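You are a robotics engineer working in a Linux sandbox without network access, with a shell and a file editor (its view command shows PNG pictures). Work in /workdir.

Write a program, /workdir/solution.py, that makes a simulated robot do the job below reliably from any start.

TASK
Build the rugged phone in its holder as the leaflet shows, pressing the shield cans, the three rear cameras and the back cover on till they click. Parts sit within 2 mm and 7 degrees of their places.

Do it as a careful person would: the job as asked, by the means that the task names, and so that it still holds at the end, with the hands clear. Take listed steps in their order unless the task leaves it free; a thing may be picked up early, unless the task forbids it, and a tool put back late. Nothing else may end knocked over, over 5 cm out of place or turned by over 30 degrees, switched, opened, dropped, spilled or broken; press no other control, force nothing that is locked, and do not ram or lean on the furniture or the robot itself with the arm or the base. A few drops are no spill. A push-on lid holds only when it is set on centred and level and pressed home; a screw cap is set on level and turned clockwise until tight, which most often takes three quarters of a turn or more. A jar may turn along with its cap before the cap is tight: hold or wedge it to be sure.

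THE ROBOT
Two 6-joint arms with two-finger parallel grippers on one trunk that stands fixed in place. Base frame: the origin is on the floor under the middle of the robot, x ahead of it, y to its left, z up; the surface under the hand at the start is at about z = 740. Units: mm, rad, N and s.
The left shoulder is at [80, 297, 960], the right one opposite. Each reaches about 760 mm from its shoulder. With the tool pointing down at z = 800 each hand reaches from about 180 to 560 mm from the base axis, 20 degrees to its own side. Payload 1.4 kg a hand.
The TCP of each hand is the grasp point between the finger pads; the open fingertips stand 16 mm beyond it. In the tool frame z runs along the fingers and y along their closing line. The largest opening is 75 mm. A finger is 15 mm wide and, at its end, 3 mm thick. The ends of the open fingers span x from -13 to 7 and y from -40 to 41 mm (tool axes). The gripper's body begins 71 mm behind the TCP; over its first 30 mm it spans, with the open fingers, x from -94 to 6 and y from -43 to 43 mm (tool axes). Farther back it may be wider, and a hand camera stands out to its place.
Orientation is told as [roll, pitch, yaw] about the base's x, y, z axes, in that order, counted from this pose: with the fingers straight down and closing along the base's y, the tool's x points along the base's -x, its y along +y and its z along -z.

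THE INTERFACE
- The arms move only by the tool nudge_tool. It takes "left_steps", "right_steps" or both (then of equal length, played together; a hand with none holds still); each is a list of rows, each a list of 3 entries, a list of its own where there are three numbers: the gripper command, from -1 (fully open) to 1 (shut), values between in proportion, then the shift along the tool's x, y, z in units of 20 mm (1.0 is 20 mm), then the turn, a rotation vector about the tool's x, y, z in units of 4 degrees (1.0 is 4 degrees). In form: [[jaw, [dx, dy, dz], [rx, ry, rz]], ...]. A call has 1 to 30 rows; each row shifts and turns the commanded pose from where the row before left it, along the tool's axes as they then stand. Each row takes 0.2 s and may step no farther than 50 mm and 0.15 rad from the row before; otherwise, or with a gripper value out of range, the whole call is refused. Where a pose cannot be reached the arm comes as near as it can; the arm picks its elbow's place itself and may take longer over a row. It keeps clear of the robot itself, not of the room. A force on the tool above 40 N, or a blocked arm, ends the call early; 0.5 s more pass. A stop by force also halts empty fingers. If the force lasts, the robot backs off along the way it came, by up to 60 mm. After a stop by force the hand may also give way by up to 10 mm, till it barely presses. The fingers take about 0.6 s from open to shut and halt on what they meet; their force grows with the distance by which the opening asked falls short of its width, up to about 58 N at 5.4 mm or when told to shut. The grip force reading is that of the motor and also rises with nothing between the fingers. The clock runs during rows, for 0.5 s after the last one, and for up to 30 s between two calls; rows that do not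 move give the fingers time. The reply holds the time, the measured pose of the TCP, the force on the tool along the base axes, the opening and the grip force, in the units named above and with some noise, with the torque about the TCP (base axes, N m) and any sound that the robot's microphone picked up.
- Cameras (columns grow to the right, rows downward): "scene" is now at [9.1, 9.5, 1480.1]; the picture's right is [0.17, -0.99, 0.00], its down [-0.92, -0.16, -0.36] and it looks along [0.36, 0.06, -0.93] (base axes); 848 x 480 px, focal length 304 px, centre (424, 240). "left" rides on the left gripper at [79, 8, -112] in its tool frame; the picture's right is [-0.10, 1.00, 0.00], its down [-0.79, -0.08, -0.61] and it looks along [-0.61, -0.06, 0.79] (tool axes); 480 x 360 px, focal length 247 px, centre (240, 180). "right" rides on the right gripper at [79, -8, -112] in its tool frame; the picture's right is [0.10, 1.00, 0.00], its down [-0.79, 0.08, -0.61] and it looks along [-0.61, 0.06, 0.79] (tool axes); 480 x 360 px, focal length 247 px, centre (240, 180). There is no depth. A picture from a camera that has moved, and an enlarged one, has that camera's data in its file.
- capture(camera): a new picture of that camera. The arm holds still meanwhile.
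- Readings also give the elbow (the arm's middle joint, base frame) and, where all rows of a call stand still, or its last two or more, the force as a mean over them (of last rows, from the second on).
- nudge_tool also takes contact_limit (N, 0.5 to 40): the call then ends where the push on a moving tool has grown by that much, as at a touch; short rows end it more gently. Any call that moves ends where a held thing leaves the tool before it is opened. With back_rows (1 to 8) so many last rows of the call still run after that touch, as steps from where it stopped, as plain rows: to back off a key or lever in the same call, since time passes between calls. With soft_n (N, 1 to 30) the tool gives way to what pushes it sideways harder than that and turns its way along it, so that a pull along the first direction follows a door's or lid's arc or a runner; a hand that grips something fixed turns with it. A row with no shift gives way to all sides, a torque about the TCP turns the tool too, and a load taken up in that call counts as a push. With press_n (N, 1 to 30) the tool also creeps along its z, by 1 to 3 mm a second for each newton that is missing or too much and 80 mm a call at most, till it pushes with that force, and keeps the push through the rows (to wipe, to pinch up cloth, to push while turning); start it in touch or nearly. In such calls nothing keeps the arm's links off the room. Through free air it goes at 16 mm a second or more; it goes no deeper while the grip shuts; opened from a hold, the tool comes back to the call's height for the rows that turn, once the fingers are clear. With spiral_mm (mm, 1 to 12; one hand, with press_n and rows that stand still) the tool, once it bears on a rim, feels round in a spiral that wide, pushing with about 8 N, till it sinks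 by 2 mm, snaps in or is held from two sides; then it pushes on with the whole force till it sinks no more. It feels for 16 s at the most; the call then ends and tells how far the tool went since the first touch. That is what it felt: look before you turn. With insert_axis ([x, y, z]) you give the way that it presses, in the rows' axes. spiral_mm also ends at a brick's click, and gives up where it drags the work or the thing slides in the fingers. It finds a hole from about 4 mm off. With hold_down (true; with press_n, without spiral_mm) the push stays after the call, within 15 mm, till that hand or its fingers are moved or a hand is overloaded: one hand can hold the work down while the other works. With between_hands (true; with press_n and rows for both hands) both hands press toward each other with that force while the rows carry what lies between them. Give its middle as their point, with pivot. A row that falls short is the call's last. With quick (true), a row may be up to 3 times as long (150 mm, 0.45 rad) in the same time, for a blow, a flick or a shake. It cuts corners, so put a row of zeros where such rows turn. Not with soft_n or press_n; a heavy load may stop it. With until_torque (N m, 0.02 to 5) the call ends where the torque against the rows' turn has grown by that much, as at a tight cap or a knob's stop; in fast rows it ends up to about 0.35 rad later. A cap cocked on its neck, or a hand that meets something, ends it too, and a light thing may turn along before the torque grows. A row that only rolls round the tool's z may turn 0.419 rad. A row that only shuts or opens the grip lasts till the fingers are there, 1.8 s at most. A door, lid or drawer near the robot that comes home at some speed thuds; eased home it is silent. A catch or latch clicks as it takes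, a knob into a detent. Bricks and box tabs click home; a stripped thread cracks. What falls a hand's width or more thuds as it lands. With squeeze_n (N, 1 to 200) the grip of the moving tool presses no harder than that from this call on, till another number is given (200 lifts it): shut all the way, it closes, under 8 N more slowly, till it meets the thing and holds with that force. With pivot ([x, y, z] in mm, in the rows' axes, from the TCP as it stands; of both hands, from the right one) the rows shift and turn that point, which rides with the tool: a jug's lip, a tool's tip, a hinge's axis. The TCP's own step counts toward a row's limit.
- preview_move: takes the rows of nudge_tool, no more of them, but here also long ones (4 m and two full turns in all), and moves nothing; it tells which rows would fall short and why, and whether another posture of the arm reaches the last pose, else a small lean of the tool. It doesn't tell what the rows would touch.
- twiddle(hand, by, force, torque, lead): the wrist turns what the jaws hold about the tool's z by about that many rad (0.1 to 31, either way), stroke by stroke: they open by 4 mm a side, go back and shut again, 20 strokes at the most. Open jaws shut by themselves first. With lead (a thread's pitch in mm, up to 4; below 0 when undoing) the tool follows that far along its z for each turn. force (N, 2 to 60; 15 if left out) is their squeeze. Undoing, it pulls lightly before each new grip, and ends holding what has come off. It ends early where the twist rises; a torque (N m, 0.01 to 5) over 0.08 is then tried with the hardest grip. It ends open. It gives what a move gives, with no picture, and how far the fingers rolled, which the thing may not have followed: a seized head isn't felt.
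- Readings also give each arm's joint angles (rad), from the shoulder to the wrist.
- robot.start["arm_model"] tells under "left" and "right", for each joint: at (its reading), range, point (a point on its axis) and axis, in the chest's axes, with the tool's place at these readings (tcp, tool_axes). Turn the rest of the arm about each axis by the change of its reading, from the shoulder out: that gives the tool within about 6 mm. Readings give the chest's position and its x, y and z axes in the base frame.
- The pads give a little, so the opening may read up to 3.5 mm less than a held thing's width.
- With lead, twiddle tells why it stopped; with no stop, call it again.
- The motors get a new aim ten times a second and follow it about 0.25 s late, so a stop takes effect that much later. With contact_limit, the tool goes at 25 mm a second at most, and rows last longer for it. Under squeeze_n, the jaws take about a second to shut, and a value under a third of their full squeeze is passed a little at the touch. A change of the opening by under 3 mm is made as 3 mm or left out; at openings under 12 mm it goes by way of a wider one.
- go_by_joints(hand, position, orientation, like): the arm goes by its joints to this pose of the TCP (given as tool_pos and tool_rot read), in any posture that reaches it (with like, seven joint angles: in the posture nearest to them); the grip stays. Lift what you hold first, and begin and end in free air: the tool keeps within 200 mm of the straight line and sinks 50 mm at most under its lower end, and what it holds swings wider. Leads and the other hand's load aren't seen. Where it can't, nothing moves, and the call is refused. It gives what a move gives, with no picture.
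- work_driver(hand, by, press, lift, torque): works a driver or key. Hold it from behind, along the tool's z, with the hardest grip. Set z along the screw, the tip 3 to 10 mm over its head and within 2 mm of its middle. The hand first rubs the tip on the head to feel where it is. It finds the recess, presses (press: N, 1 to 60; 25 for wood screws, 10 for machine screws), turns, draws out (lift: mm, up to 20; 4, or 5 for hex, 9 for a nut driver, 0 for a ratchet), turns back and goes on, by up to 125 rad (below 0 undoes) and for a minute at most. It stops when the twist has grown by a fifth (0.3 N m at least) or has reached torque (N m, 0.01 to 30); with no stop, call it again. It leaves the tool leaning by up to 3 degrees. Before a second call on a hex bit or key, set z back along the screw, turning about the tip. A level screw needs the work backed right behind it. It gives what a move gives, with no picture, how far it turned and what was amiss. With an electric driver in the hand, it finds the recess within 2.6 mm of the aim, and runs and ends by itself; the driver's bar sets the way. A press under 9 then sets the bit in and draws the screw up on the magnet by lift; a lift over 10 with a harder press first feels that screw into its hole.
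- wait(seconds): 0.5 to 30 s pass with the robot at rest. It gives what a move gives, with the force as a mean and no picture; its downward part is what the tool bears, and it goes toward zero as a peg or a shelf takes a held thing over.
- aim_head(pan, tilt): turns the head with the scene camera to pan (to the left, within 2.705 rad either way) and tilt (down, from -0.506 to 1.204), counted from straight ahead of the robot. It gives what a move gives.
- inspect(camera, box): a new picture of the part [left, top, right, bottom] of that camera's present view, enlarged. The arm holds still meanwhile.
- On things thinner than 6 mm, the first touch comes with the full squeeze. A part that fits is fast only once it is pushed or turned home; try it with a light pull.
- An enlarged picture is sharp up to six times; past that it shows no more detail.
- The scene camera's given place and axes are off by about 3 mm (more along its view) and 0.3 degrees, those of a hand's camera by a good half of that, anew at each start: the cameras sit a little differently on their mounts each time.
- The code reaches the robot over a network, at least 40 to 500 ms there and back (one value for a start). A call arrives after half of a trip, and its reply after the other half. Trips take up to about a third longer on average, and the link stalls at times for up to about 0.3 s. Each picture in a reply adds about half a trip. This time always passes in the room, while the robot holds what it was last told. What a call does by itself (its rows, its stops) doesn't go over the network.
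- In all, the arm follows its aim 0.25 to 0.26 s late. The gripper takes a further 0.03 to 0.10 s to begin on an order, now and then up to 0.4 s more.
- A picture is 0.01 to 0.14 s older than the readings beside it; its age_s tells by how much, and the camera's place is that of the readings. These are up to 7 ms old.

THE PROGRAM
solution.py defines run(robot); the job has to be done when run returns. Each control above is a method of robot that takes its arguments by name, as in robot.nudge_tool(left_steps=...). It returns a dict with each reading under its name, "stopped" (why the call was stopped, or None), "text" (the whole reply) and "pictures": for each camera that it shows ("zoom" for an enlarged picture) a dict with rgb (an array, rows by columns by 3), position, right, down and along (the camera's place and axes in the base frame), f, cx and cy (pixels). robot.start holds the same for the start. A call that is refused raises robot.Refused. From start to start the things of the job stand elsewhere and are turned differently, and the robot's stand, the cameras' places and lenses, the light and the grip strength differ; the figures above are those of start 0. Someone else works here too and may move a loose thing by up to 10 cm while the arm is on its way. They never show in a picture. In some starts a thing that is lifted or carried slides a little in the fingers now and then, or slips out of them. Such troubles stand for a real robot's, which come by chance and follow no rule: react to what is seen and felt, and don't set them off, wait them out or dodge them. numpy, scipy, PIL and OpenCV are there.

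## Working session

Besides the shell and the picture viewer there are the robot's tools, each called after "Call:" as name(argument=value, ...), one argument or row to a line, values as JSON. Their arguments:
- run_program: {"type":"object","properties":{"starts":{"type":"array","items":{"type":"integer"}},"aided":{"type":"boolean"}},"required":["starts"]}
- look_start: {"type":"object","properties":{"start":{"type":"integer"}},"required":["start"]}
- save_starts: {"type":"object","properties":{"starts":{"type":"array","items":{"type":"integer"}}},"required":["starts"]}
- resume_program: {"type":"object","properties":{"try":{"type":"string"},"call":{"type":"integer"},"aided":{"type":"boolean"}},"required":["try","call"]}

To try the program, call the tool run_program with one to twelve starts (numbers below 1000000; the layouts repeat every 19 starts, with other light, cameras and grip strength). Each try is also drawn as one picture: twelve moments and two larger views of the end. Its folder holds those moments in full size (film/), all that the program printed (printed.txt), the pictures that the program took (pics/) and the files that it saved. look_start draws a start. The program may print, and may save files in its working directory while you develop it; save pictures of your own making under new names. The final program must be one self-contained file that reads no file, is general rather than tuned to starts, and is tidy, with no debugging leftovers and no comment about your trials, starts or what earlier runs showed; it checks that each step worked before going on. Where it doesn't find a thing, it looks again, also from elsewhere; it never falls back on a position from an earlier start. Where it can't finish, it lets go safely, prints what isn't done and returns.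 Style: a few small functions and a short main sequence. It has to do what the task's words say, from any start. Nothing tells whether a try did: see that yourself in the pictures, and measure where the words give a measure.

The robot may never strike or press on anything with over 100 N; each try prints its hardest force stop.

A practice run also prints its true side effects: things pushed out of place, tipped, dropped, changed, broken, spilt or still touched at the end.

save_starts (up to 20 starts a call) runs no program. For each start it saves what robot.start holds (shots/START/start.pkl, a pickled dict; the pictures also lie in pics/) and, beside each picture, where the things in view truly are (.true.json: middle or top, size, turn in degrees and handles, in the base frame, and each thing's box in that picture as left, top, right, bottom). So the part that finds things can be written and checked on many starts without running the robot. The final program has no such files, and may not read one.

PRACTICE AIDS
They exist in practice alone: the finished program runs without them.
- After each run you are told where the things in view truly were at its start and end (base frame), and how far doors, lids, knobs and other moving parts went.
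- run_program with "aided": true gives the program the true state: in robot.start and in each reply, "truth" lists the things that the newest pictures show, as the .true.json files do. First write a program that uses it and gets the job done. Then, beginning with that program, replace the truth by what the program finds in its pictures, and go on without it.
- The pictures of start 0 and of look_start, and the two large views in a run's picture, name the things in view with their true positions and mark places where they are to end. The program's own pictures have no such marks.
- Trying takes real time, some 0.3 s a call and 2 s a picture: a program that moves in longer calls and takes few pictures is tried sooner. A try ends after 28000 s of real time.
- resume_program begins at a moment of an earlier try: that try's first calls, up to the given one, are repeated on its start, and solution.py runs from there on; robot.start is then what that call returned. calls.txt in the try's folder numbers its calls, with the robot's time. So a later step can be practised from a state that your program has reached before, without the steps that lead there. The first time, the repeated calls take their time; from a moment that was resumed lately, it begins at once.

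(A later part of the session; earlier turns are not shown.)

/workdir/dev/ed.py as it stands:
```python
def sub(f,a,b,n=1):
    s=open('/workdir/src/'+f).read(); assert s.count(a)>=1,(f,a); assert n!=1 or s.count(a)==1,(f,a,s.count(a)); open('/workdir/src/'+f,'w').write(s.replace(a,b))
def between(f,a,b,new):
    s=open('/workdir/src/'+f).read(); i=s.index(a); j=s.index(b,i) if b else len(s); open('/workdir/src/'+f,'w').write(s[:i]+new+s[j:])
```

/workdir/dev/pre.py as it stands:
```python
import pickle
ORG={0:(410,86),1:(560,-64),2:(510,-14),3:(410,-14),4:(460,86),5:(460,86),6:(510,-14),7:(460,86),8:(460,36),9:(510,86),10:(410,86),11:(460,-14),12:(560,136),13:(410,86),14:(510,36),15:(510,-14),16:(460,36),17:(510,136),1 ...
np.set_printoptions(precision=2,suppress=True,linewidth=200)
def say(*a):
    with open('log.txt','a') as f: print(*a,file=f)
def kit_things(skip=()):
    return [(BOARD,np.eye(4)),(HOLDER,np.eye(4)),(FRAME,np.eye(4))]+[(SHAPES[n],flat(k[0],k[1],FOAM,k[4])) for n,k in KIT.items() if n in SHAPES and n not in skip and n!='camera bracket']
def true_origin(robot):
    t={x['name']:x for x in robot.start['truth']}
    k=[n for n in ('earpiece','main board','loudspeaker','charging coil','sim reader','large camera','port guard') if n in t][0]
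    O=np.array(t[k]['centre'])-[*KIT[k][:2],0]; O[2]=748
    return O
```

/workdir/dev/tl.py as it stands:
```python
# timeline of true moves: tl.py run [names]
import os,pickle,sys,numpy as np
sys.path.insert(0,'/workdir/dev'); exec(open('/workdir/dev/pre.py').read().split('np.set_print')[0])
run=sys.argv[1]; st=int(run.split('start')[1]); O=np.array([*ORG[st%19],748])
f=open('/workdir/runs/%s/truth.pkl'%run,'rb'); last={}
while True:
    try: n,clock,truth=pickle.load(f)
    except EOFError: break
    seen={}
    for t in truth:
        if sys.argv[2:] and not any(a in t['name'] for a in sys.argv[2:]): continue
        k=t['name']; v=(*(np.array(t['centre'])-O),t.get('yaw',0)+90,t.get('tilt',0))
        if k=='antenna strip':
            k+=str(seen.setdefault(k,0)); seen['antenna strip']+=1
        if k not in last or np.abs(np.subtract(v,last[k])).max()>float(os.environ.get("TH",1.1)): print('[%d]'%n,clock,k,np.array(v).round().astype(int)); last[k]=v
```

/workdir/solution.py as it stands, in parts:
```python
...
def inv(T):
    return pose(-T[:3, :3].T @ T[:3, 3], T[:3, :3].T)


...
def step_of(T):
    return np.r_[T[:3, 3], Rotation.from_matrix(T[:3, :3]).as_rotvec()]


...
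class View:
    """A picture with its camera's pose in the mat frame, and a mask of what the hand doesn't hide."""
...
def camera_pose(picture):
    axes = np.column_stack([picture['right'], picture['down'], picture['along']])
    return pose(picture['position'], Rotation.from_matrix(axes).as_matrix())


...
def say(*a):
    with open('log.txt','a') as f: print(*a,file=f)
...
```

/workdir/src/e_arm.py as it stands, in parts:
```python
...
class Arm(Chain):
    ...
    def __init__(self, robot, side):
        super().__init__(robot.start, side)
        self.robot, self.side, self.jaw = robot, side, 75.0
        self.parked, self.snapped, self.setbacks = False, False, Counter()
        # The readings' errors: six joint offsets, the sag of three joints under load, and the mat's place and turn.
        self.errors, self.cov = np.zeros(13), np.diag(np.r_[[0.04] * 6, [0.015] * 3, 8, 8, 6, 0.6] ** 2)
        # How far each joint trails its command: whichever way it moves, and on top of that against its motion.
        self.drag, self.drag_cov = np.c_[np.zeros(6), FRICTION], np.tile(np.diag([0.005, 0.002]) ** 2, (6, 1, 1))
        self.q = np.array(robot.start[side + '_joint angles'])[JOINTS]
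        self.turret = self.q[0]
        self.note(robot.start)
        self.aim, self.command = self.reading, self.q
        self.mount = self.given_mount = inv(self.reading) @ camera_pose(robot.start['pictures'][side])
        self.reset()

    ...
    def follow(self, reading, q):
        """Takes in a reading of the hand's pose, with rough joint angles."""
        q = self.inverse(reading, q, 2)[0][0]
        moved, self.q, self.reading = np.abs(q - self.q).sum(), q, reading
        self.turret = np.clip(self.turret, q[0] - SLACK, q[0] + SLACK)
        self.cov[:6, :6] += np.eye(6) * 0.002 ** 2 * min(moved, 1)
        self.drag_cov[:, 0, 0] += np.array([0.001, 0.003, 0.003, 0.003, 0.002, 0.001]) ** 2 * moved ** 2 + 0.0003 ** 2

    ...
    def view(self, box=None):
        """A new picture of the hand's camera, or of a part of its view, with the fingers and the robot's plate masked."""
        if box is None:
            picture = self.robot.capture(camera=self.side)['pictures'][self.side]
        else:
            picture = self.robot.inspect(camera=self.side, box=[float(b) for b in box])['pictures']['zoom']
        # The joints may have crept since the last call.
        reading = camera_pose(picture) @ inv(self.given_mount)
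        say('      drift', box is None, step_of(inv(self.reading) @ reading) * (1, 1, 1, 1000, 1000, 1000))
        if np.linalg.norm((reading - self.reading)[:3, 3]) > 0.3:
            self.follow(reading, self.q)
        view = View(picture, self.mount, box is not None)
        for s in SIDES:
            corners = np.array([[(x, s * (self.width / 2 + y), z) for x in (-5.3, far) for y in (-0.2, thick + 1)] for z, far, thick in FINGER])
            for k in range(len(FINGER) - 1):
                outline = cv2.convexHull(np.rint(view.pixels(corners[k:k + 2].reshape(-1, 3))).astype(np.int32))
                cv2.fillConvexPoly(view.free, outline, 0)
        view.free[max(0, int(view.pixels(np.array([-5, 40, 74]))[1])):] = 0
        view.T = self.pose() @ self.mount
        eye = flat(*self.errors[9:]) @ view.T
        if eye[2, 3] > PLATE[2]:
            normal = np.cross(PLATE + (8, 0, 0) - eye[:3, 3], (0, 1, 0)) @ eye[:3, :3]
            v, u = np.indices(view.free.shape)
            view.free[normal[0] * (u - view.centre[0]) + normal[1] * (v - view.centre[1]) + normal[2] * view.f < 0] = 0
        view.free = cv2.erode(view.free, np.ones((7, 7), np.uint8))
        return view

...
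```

```bash
cd /workdir && python3 - <<'E'
exec(open('/workdir/dev/ed.py').read())
sub('e_arm.py',"self.mount = self.given_mount = inv(self.reading) @ camera_pose(robot.start['pictures'][side])",
"self.shot = camera_pose(robot.start['pictures'][side])\n        self.mount = inv(self.reading) @ self.shot")
between('e_arm.py',"        # The joints may have crept since the last call.","        view = View(picture, self.mount, box is not None)",
"""            # The joints may have crept since the picture before.
            crept = inv(self.shot) @ camera_pose(picture)
            if np.linalg.norm(crept[:3, 3]) > 0.3:
                say('      creep', step_of(crept) * (1, 1, 1, 1000, 1000, 1000))
                self.follow(self.reading @ self.mount @ crept @ inv(self.mount), self.q)
        self.shot = camera_pose(picture)
""")
E
sed -n '/def view/,/for s in SIDES/p' src/e_arm.py; cat dev/ed.py; dev/mk.sh none; python3 -c "import ast;ast.parse(open('solution.py').read())"; df -h /workdir | tail -1; du -sh runs
```

```text
    def view(self, box=None):
        """A new picture of the hand's camera, or of a part of its view, with the fingers and the robot's plate masked."""
        if box is None:
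            picture = self.robot.capture(camera=self.side)['pictures'][self.side]
        else:
            picture = self.robot.inspect(camera=self.side, box=[float(b) for b in box])['pictures']['zoom']
            # The joints may have crept since the picture before.
            crept = inv(self.shot) @ camera_pose(picture)
            if np.linalg.norm(crept[:3, 3]) > 0.3:
                say('      creep', step_of(crept) * (1, 1, 1, 1000, 1000, 1000))
                self.follow(self.reading @ self.mount @ crept @ inv(self.mount), self.q)
        self.shot = camera_pose(picture)
        view = View(picture, self.mount, box is not None)
        for s in SIDES:
def sub(f,a,b,n=1):
    s=open('/workdir/src/'+f).read(); assert s.count(a)>=1,(f,a); assert n!=1 or s.count(a)==1,(f,a,s.count(a)); open('/workdir/src/'+f,'w').write(s.replace(a,b))
def between(f,a,b,new):
    s=open('/workdir/src/'+f).read(); i=s.index(a); j=s.index(b,i) if b else len(s); open('/workdir/src/'+f,'w').write(s[:i]+new+s[j:])
/dev/vda        252G   29G   53G  36% /
27G	runs
```

Call:
run_program(
  starts=[160,161,162,163,164,165,166,167,168,169,170,171],
  aided=true,
)

```text
start 160: the program ran to its end; ended at 1478 s after 753 calls; force stops 0; side effects: none; picture: runs/074_start160/film.png
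truly, at the start (base frame, mm): earpiece middle [503.0, 261.0, 759.0], turned 0.0 degrees; selfie camera middle [503.0, 311.0, 759.0], turned -90.0 degrees; headphone socket middle [503.0, 358.0, 759.0], turned -90.0 degrees; vibration motor middle [503.0, -279.0, 759.0], turned -90.0 degrees; sim reader middle [438.0, -219.0, 759.0], turned 0.0 degrees; antenna strip middle [448.0, -279.0, 759.0], turned -90.0 degrees; antenna strip middle [403.0, -279.0, 759.0], turned -90.0 degrees; main board middle [463.0, 196.0, 758.0], turned -90.0 degrees; camera bracket middle [299.0, 296.0, 751.0], turned -106.0 degrees; charge port board middle [333.0, -219.0, 758.0], turned -90.0 degrees; port guard middle [333.0, -279.0, 759.0], turned -90.0 degrees; flat battery middle [473.0, -132.0, 760.0], turned -90.0 degrees; charging coil middle [338.0, -134.0, 758.0], turned -90.0 degrees; long shield can middle [433.0, 261.0, 758.0], turned -90.0 degrees; short shield can middle [433.0, 311.0, 758.0], turned 0.0 degrees; large camera middle [363.0, 261.0, 760.0], turned -90.0 degrees
truly, at the end (base frame, mm): rugged back cover middle [460.0, 36.0, 775.0], turned -90.0 degrees; phone job board middle [398.0, 36.0, 752.0], turned -90.0 degrees

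start 161: the program ran to its end; ended at 1452 s after 806 calls; force stops 1, the hardest at 40 N; side effects: none; picture: runs/074_start161/film.png
truly, at the start (base frame, mm): earpiece middle [553.0, 311.0, 759.0], turned 0.0 degrees; selfie camera middle [553.0, 361.0, 759.0], turned -90.0 degrees; headphone socket middle [553.0, 408.0, 759.0], turned -90.0 degrees; loudspeaker middle [553.0, -169.0, 759.0], turned -90.0 degrees; vibration motor middle [553.0, -229.0, 759.0], turned -90.0 degrees; sim reader middle [488.0, -169.0, 759.0], turned 0.0 degrees; antenna strip middle [498.0, -229.0, 759.0], turned -90.0 degrees; antenna strip middle [453.0, -229.0, 759.0], turned -90.0 degrees; main board middle [513.0, 246.0, 758.0], turned -90.0 degrees; camera bracket middle [338.0, 270.0, 753.0], turned 122.0 degrees; charge port board middle [383.0, -169.0, 758.0], turned -90.0 degrees; port guard middle [383.0, -229.0, 759.0], turned -90.0 degrees; flat battery middle [523.0, -82.0, 760.0], turned -90.0 degrees; charging coil middle [388.0, -84.0, 758.0], turned -90.0 degrees; long shield can middle [483.0, 311.0, 758.0], turned -90.0 degrees; short shield can middle [483.0, 361.0, 758.0], turned 0.0 degrees
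truly, at the end (base frame, mm): rugged back cover middle [510.0, 86.0, 775.0], turned -90.0 degrees; phone job board middle [448.0, 86.0, 752.0], turned -90.0 degrees; rugged phone frame middle [510.0, 86.0, 767.0], turned -90.0 degrees

start 162: the program ran to its end; ended at 1229 s after 764 calls; force stops 0; side effects: none; picture: runs/074_start162/film.png
truly, at the start (base frame, mm): earpiece middle [453.0, 311.0, 759.0], turned 0.0 degrees; selfie camera middle [453.0, 361.0, 759.0], turned -90.0 degrees; headphone socket middle [453.0, 408.0, 759.0], turned -90.0 degrees; loudspeaker middle [453.0, -169.0, 759.0], turned -90.0 degrees; vibration motor middle [453.0, -229.0, 759.0], turned -90.0 degrees; sim reader middle [388.0, -169.0, 759.0], turned 0.0 degrees; antenna strip middle [398.0, -229.0, 759.0], turned -90.0 degrees; antenna strip middle [353.0, -229.0, 759.0], turned -90.0 degrees; main board middle [413.0, 246.0, 758.0], turned -90.0 degrees; camera bracket middle [209.0, 226.0, 751.0], turned -126.0 degrees; charge port board middle [283.0, -169.0, 758.0], turned -90.0 degrees; port guard middle [283.0, -229.0, 759.0], turned -90.0 degrees; flat battery middle [423.0, -82.0, 760.0], turned -90.0 degrees; charging coil middle [288.0, -84.0, 758.0], turned -90.0 degrees; long shield can middle [383.0, 311.0, 758.0], turned -90.0 degrees; short shield can middle [383.0, 361.0, 758.0], turned 0.0 degrees
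truly, at the end (base frame, mm): rugged back cover middle [410.0, 86.0, 775.0], turned -90.0 degrees; phone job board middle [348.0, 86.0, 752.0], turned -90.0 degrees; rugged phone frame middle [410.0, 86.0, 767.0], turned -90.0 degrees

start 163: the program ran to its end; ended at 1309 s after 765 calls; force stops 0; side effects: none; picture: runs/074_start163/film.png
truly, at the start (base frame, mm): earpiece middle [503.0, 211.0, 759.0], turned 0.0 degrees; selfie camera middle [503.0, 261.0, 759.0], turned -90.0 degrees; headphone socket middle [503.0, 308.0, 759.0], turned -90.0 degrees; loudspeaker middle [503.0, -269.0, 759.0], turned -90.0 degrees; vibration motor middle [503.0, -329.0, 759.0], turned -90.0 degrees; sim reader middle [438.0, -269.0, 759.0], turned 0.0 degrees; antenna strip middle [448.0, -329.0, 759.0], turned -90.0 degrees; antenna strip middle [403.0, -329.0, 759.0], turned -90.0 degrees; main board middle [463.0, 146.0, 758.0], turned -90.0 degrees; camera bracket middle [290.0, 271.0, 751.0], turned -139.0 degrees; charge port board middle [333.0, -269.0, 758.0], turned -90.0 degrees; port guard middle [333.0, -329.0, 759.0], turned -90.0 degrees; flat battery middle [473.0, -182.0, 760.0], turned -90.0 degrees; charging coil middle [338.0, -184.0, 758.0], turned -90.0 degrees; long shield can middle [433.0, 211.0, 758.0], turned -90.0 degrees; short shield can middle [433.0, 261.0, 758.0], turned 0.0 degrees
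truly, at the end (base frame, mm): loudspeaker middle [439.0, -71.0, 767.0], turned -91.0 degrees; antenna strip middle [427.0, -48.0, 767.0], turned -90.0 degrees; charging coil middle [460.0, -24.0, 773.0], turned -90.0 degrees; rugged back cover middle [460.0, -14.0, 775.0], turned -90.0 degrees

start 164: the program ran to its end; ended at 4331 s after 1886 calls; force stops 0; side effects: none; picture: runs/074_start164/film.png
truly, at the start (base frame, mm): earpiece middle [603.0, 361.0, 759.0], turned 0.0 degrees; selfie camera middle [603.0, 411.0, 759.0], turned -90.0 degrees; headphone socket middle [603.0, 458.0, 759.0], turned -90.0 degrees; loudspeaker middle [603.0, -119.0, 759.0], turned -90.0 degrees; vibration motor middle [603.0, -179.0, 759.0], turned -90.0 degrees; sim reader middle [538.0, -119.0, 759.0], turned 0.0 degrees; antenna strip middle [548.0, -179.0, 759.0], turned -90.0 degrees; antenna strip middle [503.0, -179.0, 759.0], turned -90.0 degrees; main board middle [563.0, 296.0, 758.0], turned -90.0 degrees; camera bracket middle [541.0, 451.0, 751.0], turned 120.0 degrees; charge port board middle [433.0, -119.0, 758.0], turned -90.0 degrees; port guard middle [433.0, -179.0, 759.0], turned -90.0 degrees; flat battery middle [573.0, -32.0, 760.0], turned -90.0 degrees; charging coil middle [438.0, -34.0, 758.0], turned -90.0 degrees; long shield can middle [533.0, 361.0, 758.0], turned -90.0 degrees; short shield can middle [533.0, 411.0, 758.0], turned 0.0 degrees
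truly, at the end (base frame, mm): earpiece middle [562.0, 211.0, 767.0], turned -90.0 degrees; selfie camera middle [588.0, 211.0, 767.0], turned -90.0 degrees; headphone socket middle [536.0, 211.0, 767.0], turned -90.0 degrees; loudspeaker middle [541.0, 80.0, 767.0], turned -90.0 degrees; vibration motor middle [567.0, 81.0, 767.0], turned -91.0 degrees; sim reader middle [588.0, 81.0, 766.0], turned -90.0 degrees; antenna strip middle [529.0, 103.0, 767.0], turned -90.0 degrees; main board middle [562.0, 185.0, 768.0], turned -90.0 degrees; camera bracket middle [562.0, 185.0, 771.0], turned -90.0 degrees; charge port board middle [562.0, 63.0, 768.0], turned -92.0 degrees; port guard middle [561.0, 57.0, 771.0], turned -74.0 degrees; flat battery middle [562.0, 129.0, 767.0], turned -90.0 degrees; charging coil middle [562.0, 127.0, 773.0], turned -90.0 degrees; large camera middle [539.0, 191.0, 772.0], turned -92.0 degrees; medium camera middle [563.0, 191.0, 772.0], turned -90.0 degrees; small camera middle [584.0, 191.0, 772.0], turned -92.0 degrees
Stopped because the back cover does not go in. Not fitted: back cover.

start 165: the program ran to its end; ended at 1687 s after 1126 calls; force stops 0; side effects: none; picture: runs/074_start165/film.png
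truly, at the start (base frame, mm): earpiece middle [453.0, 311.0, 759.0], turned 0.0 degrees; selfie camera middle [453.0, 361.0, 759.0], turned -90.0 degrees; headphone socket middle [453.0, 408.0, 759.0], turned -90.0 degrees; loudspeaker middle [453.0, -169.0, 759.0], turned -90.0 degrees; vibration motor middle [453.0, -229.0, 759.0], turned -90.0 degrees; sim reader middle [388.0, -169.0, 759.0], turned 0.0 degrees; antenna strip middle [398.0, -229.0, 759.0], turned -90.0 degrees; antenna strip middle [353.0, -229.0, 759.0], turned -90.0 degrees; main board middle [413.0, 246.0, 758.0], turned -90.0 degrees; camera bracket middle [220.0, 344.0, 751.0], turned 178.0 degrees; charge port board middle [283.0, -169.0, 758.0], turned -90.0 degrees; port guard middle [283.0, -229.0, 759.0], turned -90.0 degrees; flat battery middle [423.0, -82.0, 760.0], turned -90.0 degrees; charging coil middle [288.0, -84.0, 758.0], turned -90.0 degrees; long shield can middle [383.0, 311.0, 758.0], turned -90.0 degrees; short shield can middle [383.0, 361.0, 758.0], turned 0.0 degrees
truly, at the end (base frame, mm): rugged back cover middle [410.0, 86.0, 775.0], turned -90.0 degrees; phone job board middle [348.0, 86.0, 752.0], turned -90.0 degrees; rugged phone frame middle [410.0, 86.0, 767.0], turned -90.0 degrees

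start 166: the program ran to its end; ended at 1332 s after 730 calls; force stops 0; side effects: none; picture: runs/074_start166/film.png
truly, at the start (base frame, mm): earpiece middle [553.0, 261.0, 759.0], turned 0.0 degrees; selfie camera middle [553.0, 311.0, 759.0], turned -90.0 degrees; headphone socket middle [553.0, 358.0, 759.0], turned -90.0 degrees; loudspeaker middle [553.0, -219.0, 759.0], turned -90.0 degrees; vibration motor middle [553.0, -279.0, 759.0], turned -90.0 degrees; sim reader middle [488.0, -219.0, 759.0], turned 0.0 degrees; antenna strip middle [498.0, -279.0, 759.0], turned -90.0 degrees; antenna strip middle [453.0, -279.0, 759.0], turned -90.0 degrees; main board middle [513.0, 196.0, 758.0], turned -90.0 degrees; camera bracket middle [464.0, 213.0, 756.0], turned 73.0 degrees; charge port board middle [383.0, -219.0, 758.0], turned -90.0 degrees; port guard middle [383.0, -279.0, 759.0], turned -90.0 degrees; flat battery middle [523.0, -132.0, 760.0], turned -90.0 degrees; charging coil middle [388.0, -134.0, 758.0], turned -90.0 degrees; long shield can middle [483.0, 261.0, 758.0], turned -90.0 degrees; short shield can middle [483.0, 311.0, 758.0], turned 0.0 degrees
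truly, at the end (base frame, mm): rugged back cover middle [511.0, 35.0, 775.0], turned -90.0 degrees

start 167: the program ran to its end; ended at 1799 s after 813 calls; force stops 0; side effects: none; picture: runs/074_start167/film.png
truly, at the start (base frame, mm): earpiece middle [553.0, 211.0, 759.0], turned 0.0 degrees; selfie camera middle [553.0, 261.0, 759.0], turned -90.0 degrees; headphone socket middle [553.0, 308.0, 759.0], turned -90.0 degrees; loudspeaker middle [553.0, -269.0, 759.0], turned -90.0 degrees; vibration motor middle [553.0, -329.0, 759.0], turned -90.0 degrees; sim reader middle [488.0, -269.0, 759.0], turned 0.0 degrees; antenna strip middle [498.0, -329.0, 759.0], turned -90.0 degrees; antenna strip middle [453.0, -329.0, 759.0], turned -90.0 degrees; main board middle [513.0, 146.0, 758.0], turned -90.0 degrees; camera bracket middle [349.0, 281.0, 751.0], turned 136.0 degrees; charge port board middle [383.0, -269.0, 758.0], turned -90.0 degrees; port guard middle [383.0, -329.0, 759.0], turned -90.0 degrees; flat battery middle [523.0, -182.0, 760.0], turned -90.0 degrees; charging coil middle [388.0, -184.0, 758.0], turned -90.0 degrees; long shield can middle [483.0, 211.0, 758.0], turned -90.0 degrees; short shield can middle [483.0, 261.0, 758.0], turned 0.0 degrees
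truly, at the end (base frame, mm): rugged back cover middle [510.0, -14.0, 775.0], turned -90.0 degrees

start 168: the program ran to its end; ended at 1268 s after 848 calls; force stops 0; side effects: none; picture: runs/074_start168/film.png
truly, at the start (base frame, mm): earpiece middle [503.0, 261.0, 759.0], turned 0.0 degrees; selfie camera middle [503.0, 311.0, 759.0], turned -90.0 degrees; headphone socket middle [503.0, 358.0, 759.0], turned -90.0 degrees; loudspeaker middle [503.0, -219.0, 759.0], turned -90.0 degrees; vibration motor middle [503.0, -279.0, 759.0], turned -90.0 degrees; sim reader middle [438.0, -219.0, 759.0], turned 0.0 degrees; antenna strip middle [448.0, -279.0, 759.0], turned -90.0 degrees; antenna strip middle [403.0, -279.0, 759.0], turned -90.0 degrees; main board middle [463.0, 196.0, 758.0], turned -90.0 degrees; camera bracket middle [284.0, 375.0, 751.0], turned 47.0 degrees; charge port board middle [333.0, -219.0, 758.0], turned -90.0 degrees; port guard middle [333.0, -279.0, 759.0], turned -90.0 degrees; flat battery middle [473.0, -132.0, 760.0], turned -90.0 degrees; charging coil middle [338.0, -134.0, 758.0], turned -90.0 degrees; long shield can middle [433.0, 261.0, 758.0], turned -90.0 degrees; short shield can middle [433.0, 311.0, 758.0], turned 0.0 degrees
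truly, at the end (base frame, mm): rugged back cover middle [460.0, 35.0, 775.0], turned -90.0 degrees

start 169: the program ran to its end; ended at 1891 s after 878 calls; force stops 0; side effects: none; picture: runs/074_start169/film.png
truly, at the start (base frame, mm): earpiece middle [553.0, 361.0, 759.0], turned 0.0 degrees; selfie camera middle [553.0, 411.0, 759.0], turned -90.0 degrees; headphone socket middle [553.0, 458.0, 759.0], turned -90.0 degrees; loudspeaker middle [553.0, -119.0, 759.0], turned -90.0 degrees; vibration motor middle [553.0, -179.0, 759.0], turned -90.0 degrees; sim reader middle [488.0, -119.0, 759.0], turned 0.0 degrees; antenna strip middle [498.0, -179.0, 759.0], turned -90.0 degrees; antenna strip middle [453.0, -179.0, 759.0], turned -90.0 degrees; main board middle [513.0, 296.0, 758.0], turned -90.0 degrees; camera bracket middle [331.0, 339.0, 751.0], turned 135.0 degrees; charge port board middle [383.0, -119.0, 758.0], turned -90.0 degrees; port guard middle [383.0, -179.0, 759.0], turned -90.0 degrees; flat battery middle [523.0, -32.0, 760.0], turned -90.0 degrees; charging coil middle [388.0, -34.0, 758.0], turned -90.0 degrees; long shield can middle [483.0, 361.0, 758.0], turned -90.0 degrees; short shield can middle [483.0, 411.0, 758.0], turned 0.0 degrees
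truly, at the end (base frame, mm): rugged back cover middle [510.0, 135.0, 775.0], turned -90.0 degrees; phone job board middle [448.0, 136.0, 752.0], turned -90.0 degrees; rugged phone frame middle [510.0, 135.0, 767.0], turned -90.0 degrees

start 170: the program ran to its end; ended at 1351 s after 746 calls; force stops 0; side effects: none; picture: runs/074_start170/film.png
truly, at the start (base frame, mm): earpiece middle [553.0, 311.0, 759.0], turned 0.0 degrees; selfie camera middle [553.0, 361.0, 759.0], turned -90.0 degrees; headphone socket middle [553.0, 408.0, 759.0], turned -90.0 degrees; loudspeaker middle [553.0, -169.0, 759.0], turned -90.0 degrees; vibration motor middle [553.0, -229.0, 759.0], turned -90.0 degrees; sim reader middle [488.0, -169.0, 759.0], turned 0.0 degrees; antenna strip middle [498.0, -229.0, 759.0], turned -90.0 degrees; antenna strip middle [453.0, -229.0, 759.0], turned -90.0 degrees; main board middle [513.0, 246.0, 758.0], turned -90.0 degrees; camera bracket middle [328.0, 305.0, 751.0], turned -129.0 degrees; charge port board middle [383.0, -169.0, 758.0], turned -90.0 degrees; port guard middle [383.0, -229.0, 759.0], turned -90.0 degrees; flat battery middle [523.0, -82.0, 760.0], turned -90.0 degrees; charging coil middle [388.0, -84.0, 758.0], turned -90.0 degrees; long shield can middle [483.0, 311.0, 758.0], turned -90.0 degrees; short shield can middle [483.0, 361.0, 758.0], turned 0.0 degrees
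truly, at the end (base frame, mm): rugged back cover middle [510.0, 86.0, 775.0], turned -90.0 degrees; phone job board middle [448.0, 86.0, 752.0], turned -90.0 degrees

start 171: the program ran to its end; ended at 1433 s after 941 calls; force stops 0; side effects: none; picture: runs/074_start171/film.png
truly, at the start (base frame, mm): earpiece middle [453.0, 311.0, 759.0], turned 0.0 degrees; selfie camera middle [453.0, 361.0, 759.0], turned -90.0 degrees; headphone socket middle [453.0, 408.0, 759.0], turned -90.0 degrees; loudspeaker middle [453.0, -169.0, 759.0], turned -90.0 degrees; vibration motor middle [453.0, -229.0, 759.0], turned -90.0 degrees; sim reader middle [388.0, -169.0, 759.0], turned 0.0 degrees; antenna strip middle [398.0, -229.0, 759.0], turned -90.0 degrees; antenna strip middle [353.0, -229.0, 759.0], turned -90.0 degrees; main board middle [413.0, 246.0, 758.0], turned -90.0 degrees; camera bracket middle [216.0, 283.0, 751.0], turned -20.0 degrees; charge port board middle [283.0, -169.0, 758.0], turned -90.0 degrees; port guard middle [283.0, -229.0, 759.0], turned -90.0 degrees; flat battery middle [423.0, -82.0, 760.0], turned -90.0 degrees; charging coil middle [288.0, -84.0, 758.0], turned -90.0 degrees; long shield can middle [383.0, 311.0, 758.0], turned -90.0 degrees; short shield can middle [383.0, 361.0, 758.0], turned 0.0 degrees
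truly, at the end (base frame, mm): rugged back cover middle [410.0, 86.0, 775.0], turned -90.0 degrees; phone job board middle [348.0, 86.0, 752.0], turned -90.0 degrees; rugged phone frame middle [410.0, 86.0, 767.0], turned -90.0 degrees
```

```bash
cd /workdir; cp -r src src_074; cat dev/ev.sh; python3 dev/fin.py 074 | sed "s/'[a-z ]* unseen',\? \?//g"; for r in runs/074_*; do echo $r SLID $(grep -c SLID $r/log.txt) creep $(grep -c 'creep ' $r/log.txt) FAILED $(grep -c FAILED $r/log.txt); done
```

```text
#!/bin/bash
# only the notable events of runs
for r in "$@"; do echo "== $r"; sed 's/np.float64//g; s/\(\[[0-9]*\]\)*\(\[[0-9]*\]\)/\2/' /workdir/runs/$r/log.txt | grep -E "FAILED|GAVE|NO BEAR|not found|STOP|down [2-9]|clearing|laying|press.* (29|36) |Trace" | cut -c1-${W:-130} | uniq -c | sed 's/^ *1 //' | head -${N:-25}; done
074_start160 ['rugged back cover@118/155 [-143.   17.  -15.] yaw -178 tilt 0']
074_start161 []
074_start162 []
074_start163 ['medium camera@72/154 [-98. 221. -12.] yaw 0 tilt 0', 'small camera@77/154 [-119.5  268.   -12. ] yaw 0 tilt 0', 'rugged back cover@154/154 [ 0. -1.  2.] yaw 0 tilt 0']
074_start164 ['earpiece@465/465 [2. 1. 0.] yaw 0 tilt 0', 'selfie camera@465/465 [2. 1. 0.] yaw 0 tilt 0', 'headphone socket@465/465 [2. 1. 0.] yaw 0 tilt 0', 'vibration motor@465/465 [2.  1.5 0. ] yaw -1 tilt 0', 'sim reader@465/465 [1.8 1.5 0. ] yaw 0 tilt 0', 'main board@465/465 [2.  1.5 0. ] yaw 0 tilt 0', 'camera bracket@465/465 [2.  1.5 0. ] yaw 0 tilt 0', 'charge port board@465/465 [2. 1. 0.] yaw -2 tilt 0', 'port guard@465/465 [ 1. -5.  1.] yaw 16 tilt 28', 'flat battery@465/465 [2. 1. 0.] yaw 0 tilt 0', 'charging coil@465/465 [2. 1. 0.] yaw 0 tilt 0', 'long shield can@465/465 [2. 1. 0.] yaw 0 tilt 0', 'short shield can@465/465 [2. 1. 0.] yaw 2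 tilt 0', ]
074_start165 []
074_start166 []
074_start167 []
074_start168 []
074_start169 []
074_start170 []
074_start171 []
runs/074_start160 SLID 3 creep 6 FAILED 0
runs/074_start161 SLID 3 creep 18 FAILED 1
runs/074_start162 SLID 3 creep 6 FAILED 0
runs/074_start163 SLID 0 creep 11 FAILED 0
runs/074_start164 SLID 14 creep 8 FAILED 10
runs/074_start165 SLID 0 creep 2 FAILED 1
runs/074_start166 SLID 3 creep 13 FAILED 0
runs/074_start167 SLID 5 creep 2 FAILED 3
runs/074_start168 SLID 0 creep 7 FAILED 0
runs/074_start169 SLID 4 creep 1 FAILED 0
runs/074_start170 SLID 5 creep 8 FAILED 0
runs/074_start171 SLID 4 creep 6 FAILED 1
```

```bash
cd /workdir && N=14 dev/ev.sh runs/074_start16[0-35-9] runs/074_start17* 2>&1 | cut -c1-200
```

```text
== runs/074_start160
sed: can't read /workdir/runs/runs/074_start160/log.txt: No such file or directory
== runs/074_start161
sed: can't read /workdir/runs/runs/074_start161/log.txt: No such file or directory
== runs/074_start162
sed: can't read /workdir/runs/runs/074_start162/log.txt: No such file or directory
== runs/074_start163
sed: can't read /workdir/runs/runs/074_start163/log.txt: No such file or directory
== runs/074_start165
sed: can't read /workdir/runs/runs/074_start165/log.txt: No such file or directory
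== runs/074_start166
sed: can't read /workdir/runs/runs/074_start166/log.txt: No such file or directory
== runs/074_start167
sed: can't read /workdir/runs/runs/074_start167/log.txt: No such file or directory
== runs/074_start168
sed: can't read /workdir/runs/runs/074_start168/log.txt: No such file or directory
== runs/074_start169
sed: can't read /workdir/runs/runs/074_start169/log.txt: No such file or directory
== runs/074_start170
sed: can't read /workdir/runs/runs/074_start170/log.txt: No such file or directory
== runs/074_start171
sed: can't read /workdir/runs/runs/074_start171/log.txt: No such file or directory
```

```bash
cd /workdir/runs && N=22 ../dev/ev.sh 074_start16[1457] 074_start171 2>&1 | cut -c1-200; for r in 074_*; do echo $r $(grep DONE $r/log.txt | tail -1); done
```

```text
== 074_start161
  down 2 rim 1.5 1.7 [0.81 0.7 ] [0.54 0.13 1.13] [-0.3 -0.1  0.1] F [-1.9  0.7  1.1]  width 18.9
  down 2 rim 1.5 1.7 [0.81 0.76] [-0.02  0.01  0.33] [0.1 0.1 0.1] F [ 2.   2.2 -0.3]  width 11.8
STOP stopped in row 12 (right hand): the force on the tool passed its limit at 40 N (the readings are from after the stop); the co
FAILED charge port board stopped in row 12 (right hand): the force on the tool passed its limit at 40 N (the readings are from aft
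  laying aside charge port board 9.61105582138245 [-127.   -255.      7.85]
== 074_start164
  down 2 rim 7.9 2.4 [0.83 0.8 ] [ 0.59 -0.38  1.48] [-0.1 -0.1  0. ] F [-2.9  1.8  1.6]  width 34.0
FAILED small camera the small camera lies amiss [('left', 16.9), ('right', 75.0)] False
STOP stopped in row 12 (left hand): the arm was blocked (hand on something outside); the commanded pose is now the measured one [-
STOP stopped in row 10 (left hand): the arm was blocked (hand on something outside); the commanded pose is now the measured one [-
  down 2 rim 12.2 2.3 [0.86 0.87] [ 1.93 -3.56  3.29] [-0.7 -0.2 -0.1] F [ 1.6 -1.7  0.1]  width 71.0
  down 3 rim 12.2 2.3 [0.9 0.9] [ 2.65 -3.25  3.45] [-0.9 -0.4 -0.1] F [ 1.8  0.  -0.5]  width 71.0
  down 4 rim 12.2 2.3 [0.84 0.83] [ 1.67 -3.64  3.18] [-0.7 -0.5 -0.1] F [-3.5  1.1  0.8]  width 71.0
  down 5 rim 12.2 2.3 [0.85 0.84] [ 1.63 -3.31  3.3 ] [-0.8 -0.4 -0. ] F [-2.5  0.5  1. ]  width 71.0
  down 6 rim 12.2 2.3 [0.86 0.86] [ 1.49 -2.86  3.86] [-0.9 -0.2  0.1] F [ 2.1 -1.2 -0.2]  width 71.0
  down 7 rim 12.2 2.3 [0.85 0.85] [ 1.67 -3.47  3.29] [-0.7 -0.2 -0.2] F [ 4.  -2.8  3.2]  width 71.0
  down 8 rim 12.2 2.3 [0.84 0.84] [ 1.39 -3.61  3.08] [-0.7 -0.4 -0.1] F [-0.5 -0.2  1.9]  width 71.0
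  down 9 rim 12.2 2.3 [0.9 0.9] [ 2.53 -3.35  3.26] [-0.8 -0.5 -0.2] F [-4.9  2.5  0.8]  width 71.0
FAILED back cover the back cover does not seat [('left', 71.0), ('right', 31.9)] True
  laying aside back cover 13.342830091957563 [-120.    0.    0.]
  down 2 rim 12.2 2.3 [0.86 0.84] [ 0.46 -3.52  3.53] [-0.7 -0.3 -0.2] F [-2.1  0.   0.7]  width 71.0
  down 3 rim 12.2 2.3 [0.83 0.82] [ 1.42 -3.53  3.62] [-0.8 -0.4 -0.2] F [ 0.8 -2.1  2.2]  width 71.0
  down 4 rim 12.2 2.3 [0.85 0.85] [ 1.75 -3.15  3.68] [-0.9 -0.4 -0. ] F [-1.7 -0.5  1.3]  width 71.0
  down 5 rim 12.2 2.3 [0.84 0.85] [ 2.34 -3.26  3.73] [-0.8 -0.5 -0.1] F [ 1.9 -1.5  0.5]  width 71.0
  down 6 rim 12.2 2.3 [0.86 0.87] [ 2.   -2.78  3.92] [-0.9 -0.3  0. ] F [-1.2  1.3  1.4]  width 71.0
  down 7 rim 12.2 2.3 [0.88 0.86] [ 2.11 -3.44  3.77] [-0.7 -0.5 -0.1] F [-3.5  0.7  1.4]  width 71.0
  down 8 rim 12.2 2.3 [0.85 0.85] [ 1.42 -3.51  3.49] [-0.7 -0.2 -0.3] F [-2.8  0.8  1.8]  width 71.0
  down 9 rim 12.2 2.3 [0.81 0.81] [ 2.04 -2.98  3.85] [-0.9 -0.4 -0.1] F [ 2.1 -1.5  0.1]  width 71.0
== 074_start165
STOP stopped in row 27 (left hand): the arm was blocked (arm near the robot's body); the commanded pose is now the measured one [-
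FAILED camera bracket stopped in row 27 (left hand): the arm was blocked (arm near the robot's body); the commanded pose is now th
== 074_start167
  down 2 rim 1.5 1.7 [0.89 0.82] [0.43 0.29 0.47] [-0.2  0.2  0. ] F [-2.9  0.4  0.5]  width 14.1
FAILED camera bracket the camera bracket lies amiss [('left', 40.0), ('right', 75.1)] False
STOP stopped in row 7 (right hand): the held thing left the tool; the commanded pose is now the measured one [-1.7 -0.7 -0.8] 23.3
FAILED battery stopped in row 7 (right hand): the held thing left the tool; the commanded pose is now the measured one [('left', 7
  not found: this is not the battery
FAILED back cover the fingers do not get round the back cover [('left', 75.1), ('right', 75.1)] False
== 074_start171
  down 2 rim 1.5 1.7 [0.88 0.81] [0.18 0.52 0.76] [-0.1 -0.  -0.1] F [-0.2 -0.1  2.4]  width 13.9
FAILED sim reader the sim reader lies amiss [('left', 40.0), ('right', 26.9)] False
  down 2 rim 8.0 1.7 [0.8  0.67] [-0.17 -0.38  0.32] [ 0.4  0.2 -0.1] F [-1.4 -1.2  1.1]  width 45.3
074_start160 DONE back cover 1294
074_start161 DONE back cover 1277
074_start162 DONE back cover 1212
074_start163 DONE back cover 1157
074_start164 DONE charging coil 1606
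074_start165 DONE back cover 1446
074_start166 DONE back cover 1256
074_start167 DONE back cover 1583
074_start168 DONE back cover 1104
074_start169 DONE back cover 1552
074_start170 DONE back cover 1189
074_start171 DONE back cover 1331
```

```bash
cd /workdir && cat dev/lg.sh; dev/lg.sh 074_start164 'port guard (left|right)' 45 | cut -c1-190
```

```text
#!/bin/bash
# lg.sh RUN 'from regex' [lines] : the log from there on, without settle lines
sed 's/np.float64//g; s/\(\[[0-9]*\]\)*\(\[[0-9]*\]\)/\2/' /workdir/runs/$1/log.txt | awk -v r="$2" '$0~r{p=1} p' | grep -vE "${X:-settle|    body}" | head -${3:-30} | tr -s ' ' | cut -c1-${W:-160}
port guard right 0 5 cost 0.2 [22 12] ('via', array([-180., -260., 0.]), (-59.99999999999999)) clock 1199.2
[153] see [0.91 0.91] 0.97 [ 0.02 -0.01 0. ] [ 0. -0.1 -0.1] ev 0.48
[155] see [0.89 0.92] 0.98 [ 0.08 -0. -0.01] [ 0. 0. -0.] ev 0.42
 gripped 13.0 of 14 in hand [-0.39 -0.04 0.32] [0.15 0.19 0.02]
[156] in hand 0.92 [0.02 0.02 0.14] [ 0. -0.1 -0. ] 
[157] in hand 0.91 [0.02 0.01 0.16] [ 0. -0.5 -0. ] 
 down 0 rim 0.0 1.7 [0.91 0.86] [ 0.1 -1.62 0.01] [-0.1 0.4 0.1] F [-0.9 -0.2 0.7] width 13.0
 released [0. 0. 0.] [ 0.1 -0.1 0. ] -0.1
[158] see [0.93 0.88] 0.96 [0.24 0.02 0.07] [ 0.4 -0.4 0. ] ev 0.61
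 left [ 0.34 -1.59 0.07] [ 0.4 -0.4 0.1]
AGAIN port guard [-181.21 -186.99 -18.78] [ 0.2 -0.6 -59.9]
port guard left 0 25 cost 2.47 [22 12] clock 1326.3
[160] see [0.82 0.83] 0.96 [-0.85 0.17 0.79] [-0.1 0.1 0. ] ev 0.59
[162] see [0.77 0.8 ] 0.92 [-0.04 0.11 -0.3 ] [-0. 0.1 -0.1] ev 0.44
 gripped 12.9 of 14 in hand [-0.61 -1.18 0.39] [-0.2 0.23 -0.02]
[163] in hand 0.84 [ 0.21 -0.05 -0.02] [-0. -0.1 -0.1] 
[164] in hand 0.94 [ 0.02 -0.01 0.17] [-0. -0.3 -0.1] 
 down 0 rim 6.6 1.7 [0.76 0.69] [ 0.58 -0.3 0.73] [-0.2 -0. 0. ] F [ 1.6 -1.9 0.9] width 12.9
 released [0. 0. 0.] [-0.23 -0. -0.39] -0.1
[165] see [0.77 0.69] 0.97 [ 0.65 -0.07 0.02] [ 0.1 -0.3 0.1] ev 0.77
 left [ 1.24 -0.37 0.02] [ 0.1 -0.3 0.1]
DONE port guard 1245
far antenna strip right 0 15 cost 0.59 [22 12] ('via', array([ -60., -180., 0.]), (0.0)) clock 1376.9
[166] see [0.99 0.93] 0.9 [-0.13 0.01 -0. ] [-0. -0.1 0.5] ev 0.36
[167] see [0.98 0.93] 0.87 [ 0.33 0.05 -0. ] [ 0. -0.1 -0.3] ev 0.33
[168] see [0.97 0.95] 0.87 [-0.03 0.03 -0. ] [ 0. -0.1 0. ] ev 0.33
 gripped 18.9 of 20 in hand [-0.51 -0.27 0.14] [ 0.01 0.07 -0.05]
 creep [-0.32 0.32 0.11 -0.35 -0.57 0.69]
[169] in hand 0.98 [0.34 0.05 0.02] [-0. -2.6 -0. ] 
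[170] in hand 0.74 [0.16 0.05 0.01] [ 0. -1. -0.] 
 down 0 rim 0.0 1.7 [0.89 0.85] [ 0.87 0.04 -0.56] [ 0.3 -0.1 0.1] F [3.6 2.1 0. ] width 19.1
 released [0. 0. 0.] [-1.39 -1.44 -0.52] -0.1
[171] see [0.89 0.86] 0.94 [-0.1 -0.12 -0.02] [-0. -3.3 -0.3] ev 0.21
 left [ 0.77 -0.09 -0.02] [-0. -3.3 -0.2]
AGAIN far antenna strip [ -91.83 -194.09 -15.42] [-0. -3.3 -0.2]
far antenna strip left 0 25 cost 3.47 [22 5] clock 1436.5
[172] see [0.87 0.84] 1.0 [ 0.04 0.23 -0. ] [ 0. -0.1 0.1] ev 0.27
[173] see [0.82 0.76] 0.99 [0.18 0.02 0. ] [ 0. -0. 0.] ev 0.2
 gripped 19.1 of 20 in hand [1.14 0.19 0.38] [-0.28 -0.14 0.17]
[174] in hand 0.87 [ 0.31 -0.02 -0.01] [0. 0. 0.] 
[175] in hand 0.82 [ 0.13 -0.02 -0. ] [ 0. 0.9 -0. ] 
 down 0 rim 1.5 1.7 [0.73 0.64] [0.49 0.21 0.08] [-0.3 -0.1 -0.1] F [-2. 1. 0.9] width 19.1
 released [0. 0. 0.] [ 0.22 -1.5 0.26] 0.1
[176] see [0.68 0.63] 0.93 [-0.42 -0.58 -0.05] [ 0.3 -1.8 0.5] ev 0.37
 left [ 0.07 -0.36 -0.05] [ 0.3 -1.8 0.4]
```

```bash
cd /workdir && python3 dev/tl.py 074_start164 'port guard' 'charge port board' 'flat battery' 2>&1 | head -50; dev/lg.sh 074_start164 '^near antenna strip (left|right)' 75 | cut -c1-190
```

```text
[0] None charge port board [-127 -255   10    0    0]
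[0] None port guard [-127 -315   11    0    0]
[0] None flat battery [  13 -168   12    0    0]
[148] None charge port board [  1 -74  40   0   1]
[149] None charge port board [  1 -74  20   0   1]
[155] None port guard [-180 -262   10  -60    0]
[156] None port guard [-181 -261    3  -60    0]
[162] None port guard [  1 -75  42   0   1]
[163] None port guard [  1 -75  23   0   0]
[191] None port guard [  0 -80  23  18  29]
[191] None flat battery [  13 -166   12   -3    0]
[193] None flat battery [-159  241   10   -1    1]
[194] None flat battery [-160  241    4   -1    0]
[203] None flat battery [-1 -6 38  0  1]
[204] None flat battery [ 1 -8 20  0  1]
[219] None port guard [  1 -80  23  18  27]
[225] None port guard [  0 -80  24  17  41]
[227] None port guard [  0 -81  23  14  41]
[228] None charge port board [  1 -74  20  -2   0]
[229] None port guard [  0 -80  23  17  41]
[234] None port guard [  0 -81  23  15  41]
[237] None port guard [  0 -81  23  14  38]
[253] None port guard [  0 -80  23  14  36]
[258] None port guard [  0 -81  23  13  41]
[261] None port guard [  0 -80  23  17  41]
[268] None port guard [  0 -81  23  15  41]
[269] None port guard [  0 -80  23  17  41]
[270] None port guard [  0 -80  23  15  41]
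[287] None port guard [  0 -79  24  19  41]
[288] None port guard [  0 -80  23  17  41]
[289] None port guard [  0 -81  23  14  41]
[291] None port guard [  1 -80  24  18  41]
[292] None port guard [  0 -80  23  16  41]
[293] None port guard [  0 -79  24  21  40]
[294] None port guard [  0 -80  24  17  41]
[295] None port guard [  1 -80  23  15  41]
[297] None port guard [  0 -80  23  14  31]
[313] None port guard [  0 -81  23  14  41]
[315] None port guard [  1 -80  23  16  41]
[319] None port guard [  1 -80  23  18  40]
[320] None port guard [  1 -80  23  15  41]
[321] None port guard [  1 -79  23  20  40]
[322] None port guard [  1 -79  23  18  40]
[323] None port guard [  1 -79  23  16  36]
[324] None port guard [  1 -78  24  21  34]
[325] None port guard [  2 -79  23  17  36]
[340] None port guard [  2 -80  23  15  41]
[341] None port guard [  1 -80  24  17  41]
[345] None port guard [  0 -79  23  20  40]
[346] None port guard [  0 -80  23  17  41]
near antenna strip right 0 10 cost 0.23 [22 12] ('via', array([-140., -220., 0.]), (75.0)) clock 1495.3
[177] see [0.95 0.91] 0.89 [-0.18 -0.02 -0. ] [-0. -0.1 0.4] ev 0.37
[178] see [0.99 0.96] 0.93 [0.43 0.13 0. ] [ 0. -0.1 -0.1] ev 0.33
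[179] see [0.99 0.9 ] 0.92 [-0.05 -0.06 -0. ] [ 0. -0.1 0.1] ev 0.34
 gripped 19.1 of 20 in hand [ 0.28 -0.69 -0.08] [0.03 0.01 0.21]
[180] in hand 0.97 [0.26 0.06 0.01] [-0. -2.5 -0. ] 
[181] in hand 0.86 [0.08 0.05 0.01] [-0. -0.7 -0. ] 
 down 0 rim 0.0 1.7 [0.96 0.87] [ 0.35 0.02 -0.49] [ 0.1 -0.1 0.2] F [3.5 0.7 1.4] width 19.1
 released [0. 0. 0.] [-0.02 -0.38 -0.29] -0.1
[182] see [0.99 0.85] 0.97 [-0.35 0.09 -0.04] [-0.3 -2.6 -0.1] ev 0.32
 left [-0.01 0.1 -0.04] [-0.3 -2.6 0.1]
AGAIN near antenna strip [-107.5 -185.98 -15.44] [ 1.4 -2.4 75. ]
near antenna strip left 270 25 cost 2.55 [12 12] clock 1553.9
[183] see [0.87 0.74] 0.71 [-0. -0.94 -0. ] [0.1 0. 1. ] ev 0.24
[184] see [0.83 0.7 ] 0.75 [-0.09 0.02 -0. ] [ 0. 0. -0.2] ev 0.17
 gripped 3.9 of 5 in hand [-0.61 0.44 0.16] [ 0.07 0.02 -0.18]
[185] in hand 0.54 [ 0.38 0.01 -0. ] [ 0. 0.4 -0. ] 
[186] in hand 0.28 [ 0.23 -0.01 0.01] [ 0. -0.8 0. ] 
 down 0 rim 1.5 1.7 [0.82 0.77] [-0.2 0.24 0.33] [-0.4 0.1 0. ] F [-3.5 1.3 0.1] width 3.9
 released [0. 0. 0.] [ 0.92 0.67 -0.93] -0.1
[187] see [0.83 0.75] 0.56 [-0.16 -0.51 0.02] [ 0.1 -0. 0.8] ev 0.34
 left [-0.36 -0.27 0.02] [ 0.1 -0. 0.8]
DONE near antenna strip 1414
battery left 0 35 cost 9.1 [5 5] ('via', array([-160., 240., 0.]), (0.0)) clock 1667.9
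[189] see [0.88 0.9 ] 0.86 [ 0.61 -0.21 0.02] [-0.1 -0.2 0. ] ev 0.68
[191] see [0.88 0.89] 0.85 [0.3 0.52 0.02] [ 0. -0. -0.3] ev 0.66
[193] see [0.76 0.8 ] 0.83 [-0.71 1.32 -0.02] [-0. 0. -2.8] ev 0.66
 gripped 69.1 of 70 in hand [-1.75 1.45 -0.2 ] [-0.24 0.25 -2.87]
[194] in hand 0.81 [ 1.32 -0.08 0.26] [ 0.1 -0.1 -0.8] SLID
[195] in hand 0.96 [0.18 0.05 0.08] [-0. 0.1 -0.2] 
 down 0 rim 0.0 1.7 [0.77 0.84] [ 0.56 -0.55 0.52] [-0.1 -0.2 -0.2] F [-1.1 -1.2 2.5] width 69.1
 released [0. 0. 0.] [1.68 0.81 0.79] 0.0
[197] see [0.8 0.84] 0.97 [-0.6 0.23 0.04] [ 0. -0.6 -0.5] ev 0.56
 left [-0.05 -0.32 0.04] [ 0. -0.6 -0.7]
AGAIN battery [-160.05 249.68 -15.36] [ 0. -0.6 -0.7]
battery left 90 -5 cost 2.61 [21 12] clock 1731.3
[199] see [0.99 0.99] 0.86 [ 0.06 -0.32 0.02] [ 0.5 -0. 0.2] ev 0.38
[201] see [1. 1.] 0.81 [-0.29 0.29 -0.35] [ 0.8 0.1 -0.1] ev 0.35
[203] see [1. 1.] 0.82 [-0.26 0.11 0.03] [ 0.2 0.2 -0. ] ev 0.36
 gripped 53.4 of 54 in hand [-0.5 0.1 0.05] [ 0.44 -0.12 -0.07]
[204] in hand 0.9 [0.11 0.06 0.97] [-0.1 0.8 0.2] 
[205] in hand 0.91 [0.47 0.16 0.12] [-0.1 -0. 0.1] 
 down 0 rim 9.3 1.7 [0.63 0.59] [ 0.24 -0.05 0.14] [-0.5 0. -0.1] F [-1.5 0.4 -0.1] width 53.4
 released [0. 0. 0.] [0.31 0.16 0.1 ] 0.5
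[207] see [0.64 0.63] 0.89 [-0.08 0.02 0.1 ] [ 0.2 -0. 0.2] ev 0.51
 left [ 0.16 -0.03 0.1 ] [ 0.2 -0. 0.1]
DONE battery 1525
charging coil left 330 20 cost 5.11 [5 5] clock 1796.2
[209] see [0.77 0.76] 0.78 [ 0.32 0.55 -0.02] [ 0.1 0.1 -1. ] ev 0.61
[211] see [0.77 0.72] 0.75 [-0.22 -0.11 -0.19] [ 0. -0.1 0.1] ev 0.48
[213] see [0.76 0.73] 0.74 [0.07 0.23 0.17] [-0.1 -0.1 -0.3] ev 0.47
 gripped 40.0 of 41.6 in hand [ 0.36 0.9 -0.1 ] [ 0.04 -0.04 -0.31]
[214] in hand 0.65 [ 1.45 -0.03 0.07] [-0. 0.3 5.3] SLID
[215] in hand 0.64 [ 0.24 -0.04 -0.15] [-0. 0.5 -0.5] 
 down 0 rim 3.0 1.7 [0.71 0.69] [ 1.91 -0.51 3.93] [-0.2 -0.6 0.1] F [-2.9 0.3 1.5] width 40.0
[216] in hand 0.77 [ 0.27 -0.09 -0.13] [-0. -0.2 -0.5] 
 down 1 rim 3.0 1.7 [0.7 0.65] [ 0.23 -0.23 0.46] [-0.2 0. -0.1] F [1. 0.3 0.8] width 40.0
 released [0. 0. 0.] [ 0.63 -0.06 -0.13] -0.6
[217] see [0.71 0.63] 0.78 [ 0.04 -0.29 0.03] [ 0.3 -0.3 -0.2] ev 0.57
 left [ 0.28 -0.52 0.03] [ 0.3 -0.3 -0.2]
DONE charging coil 1606
back cover left 90 5 cost 0.2 [22. 12.] ('via', array([-140., 20., 0.]), (-15.000000000000002)) clock 1865.2
[218] see [0.73 0.75] 1.0 [-0.1 0.58 -0.01] [ 0.1 0.1 -0.3] ev 0.72
[219] see [0.72 0.74] 1.0 [-0.13 -0.16 -0.01] [0.1 0.1 0.1] ev 0.69
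 gripped 24.1 of 25.5 in hand [-0.69 -1.25 -0.08] [-0.12 0.11 0.15]
[220] in hand 0.42 [-0.01 -0.01 -0. ] [0. 0.1 0. ] 
[221] in hand 0.41 [ 0. -0.01 -0. ] [0. 0. 0.] 
 down 0 rim 0.0 2.3 [0.73 0.73] [-0.26 0.46 -0.01] [-0.2 0.1 0. ] F [ 0.5 -0.6 0.3] width 24.1
 released [0. 0. 0.] [-0.1 0.04 0. ] -0.3
[222] see [0.74 0.73] 1.0 [ 0.02 0.56 -0.21] [-0. -0. -0.] ev 0.81
 left [-0.24 1.01 -0.21] [-0. -0. -0.]
AGAIN back cover [-139.97 24.94 -15.61] [ -0. -0. -15.]
back cover left 0 20 cost 5.43 [4. 4.] clock 1918.9
[223] see [0.76 0.74] 0.99 [-0.44 0.96 -0.03] [-0. 0.2 0. ] ev 0.71
[224] see [0.79 0.76] 1.0 [ 0.12 -0.03 -0.03] [0.1 0. 0.1] ev 0.7
```

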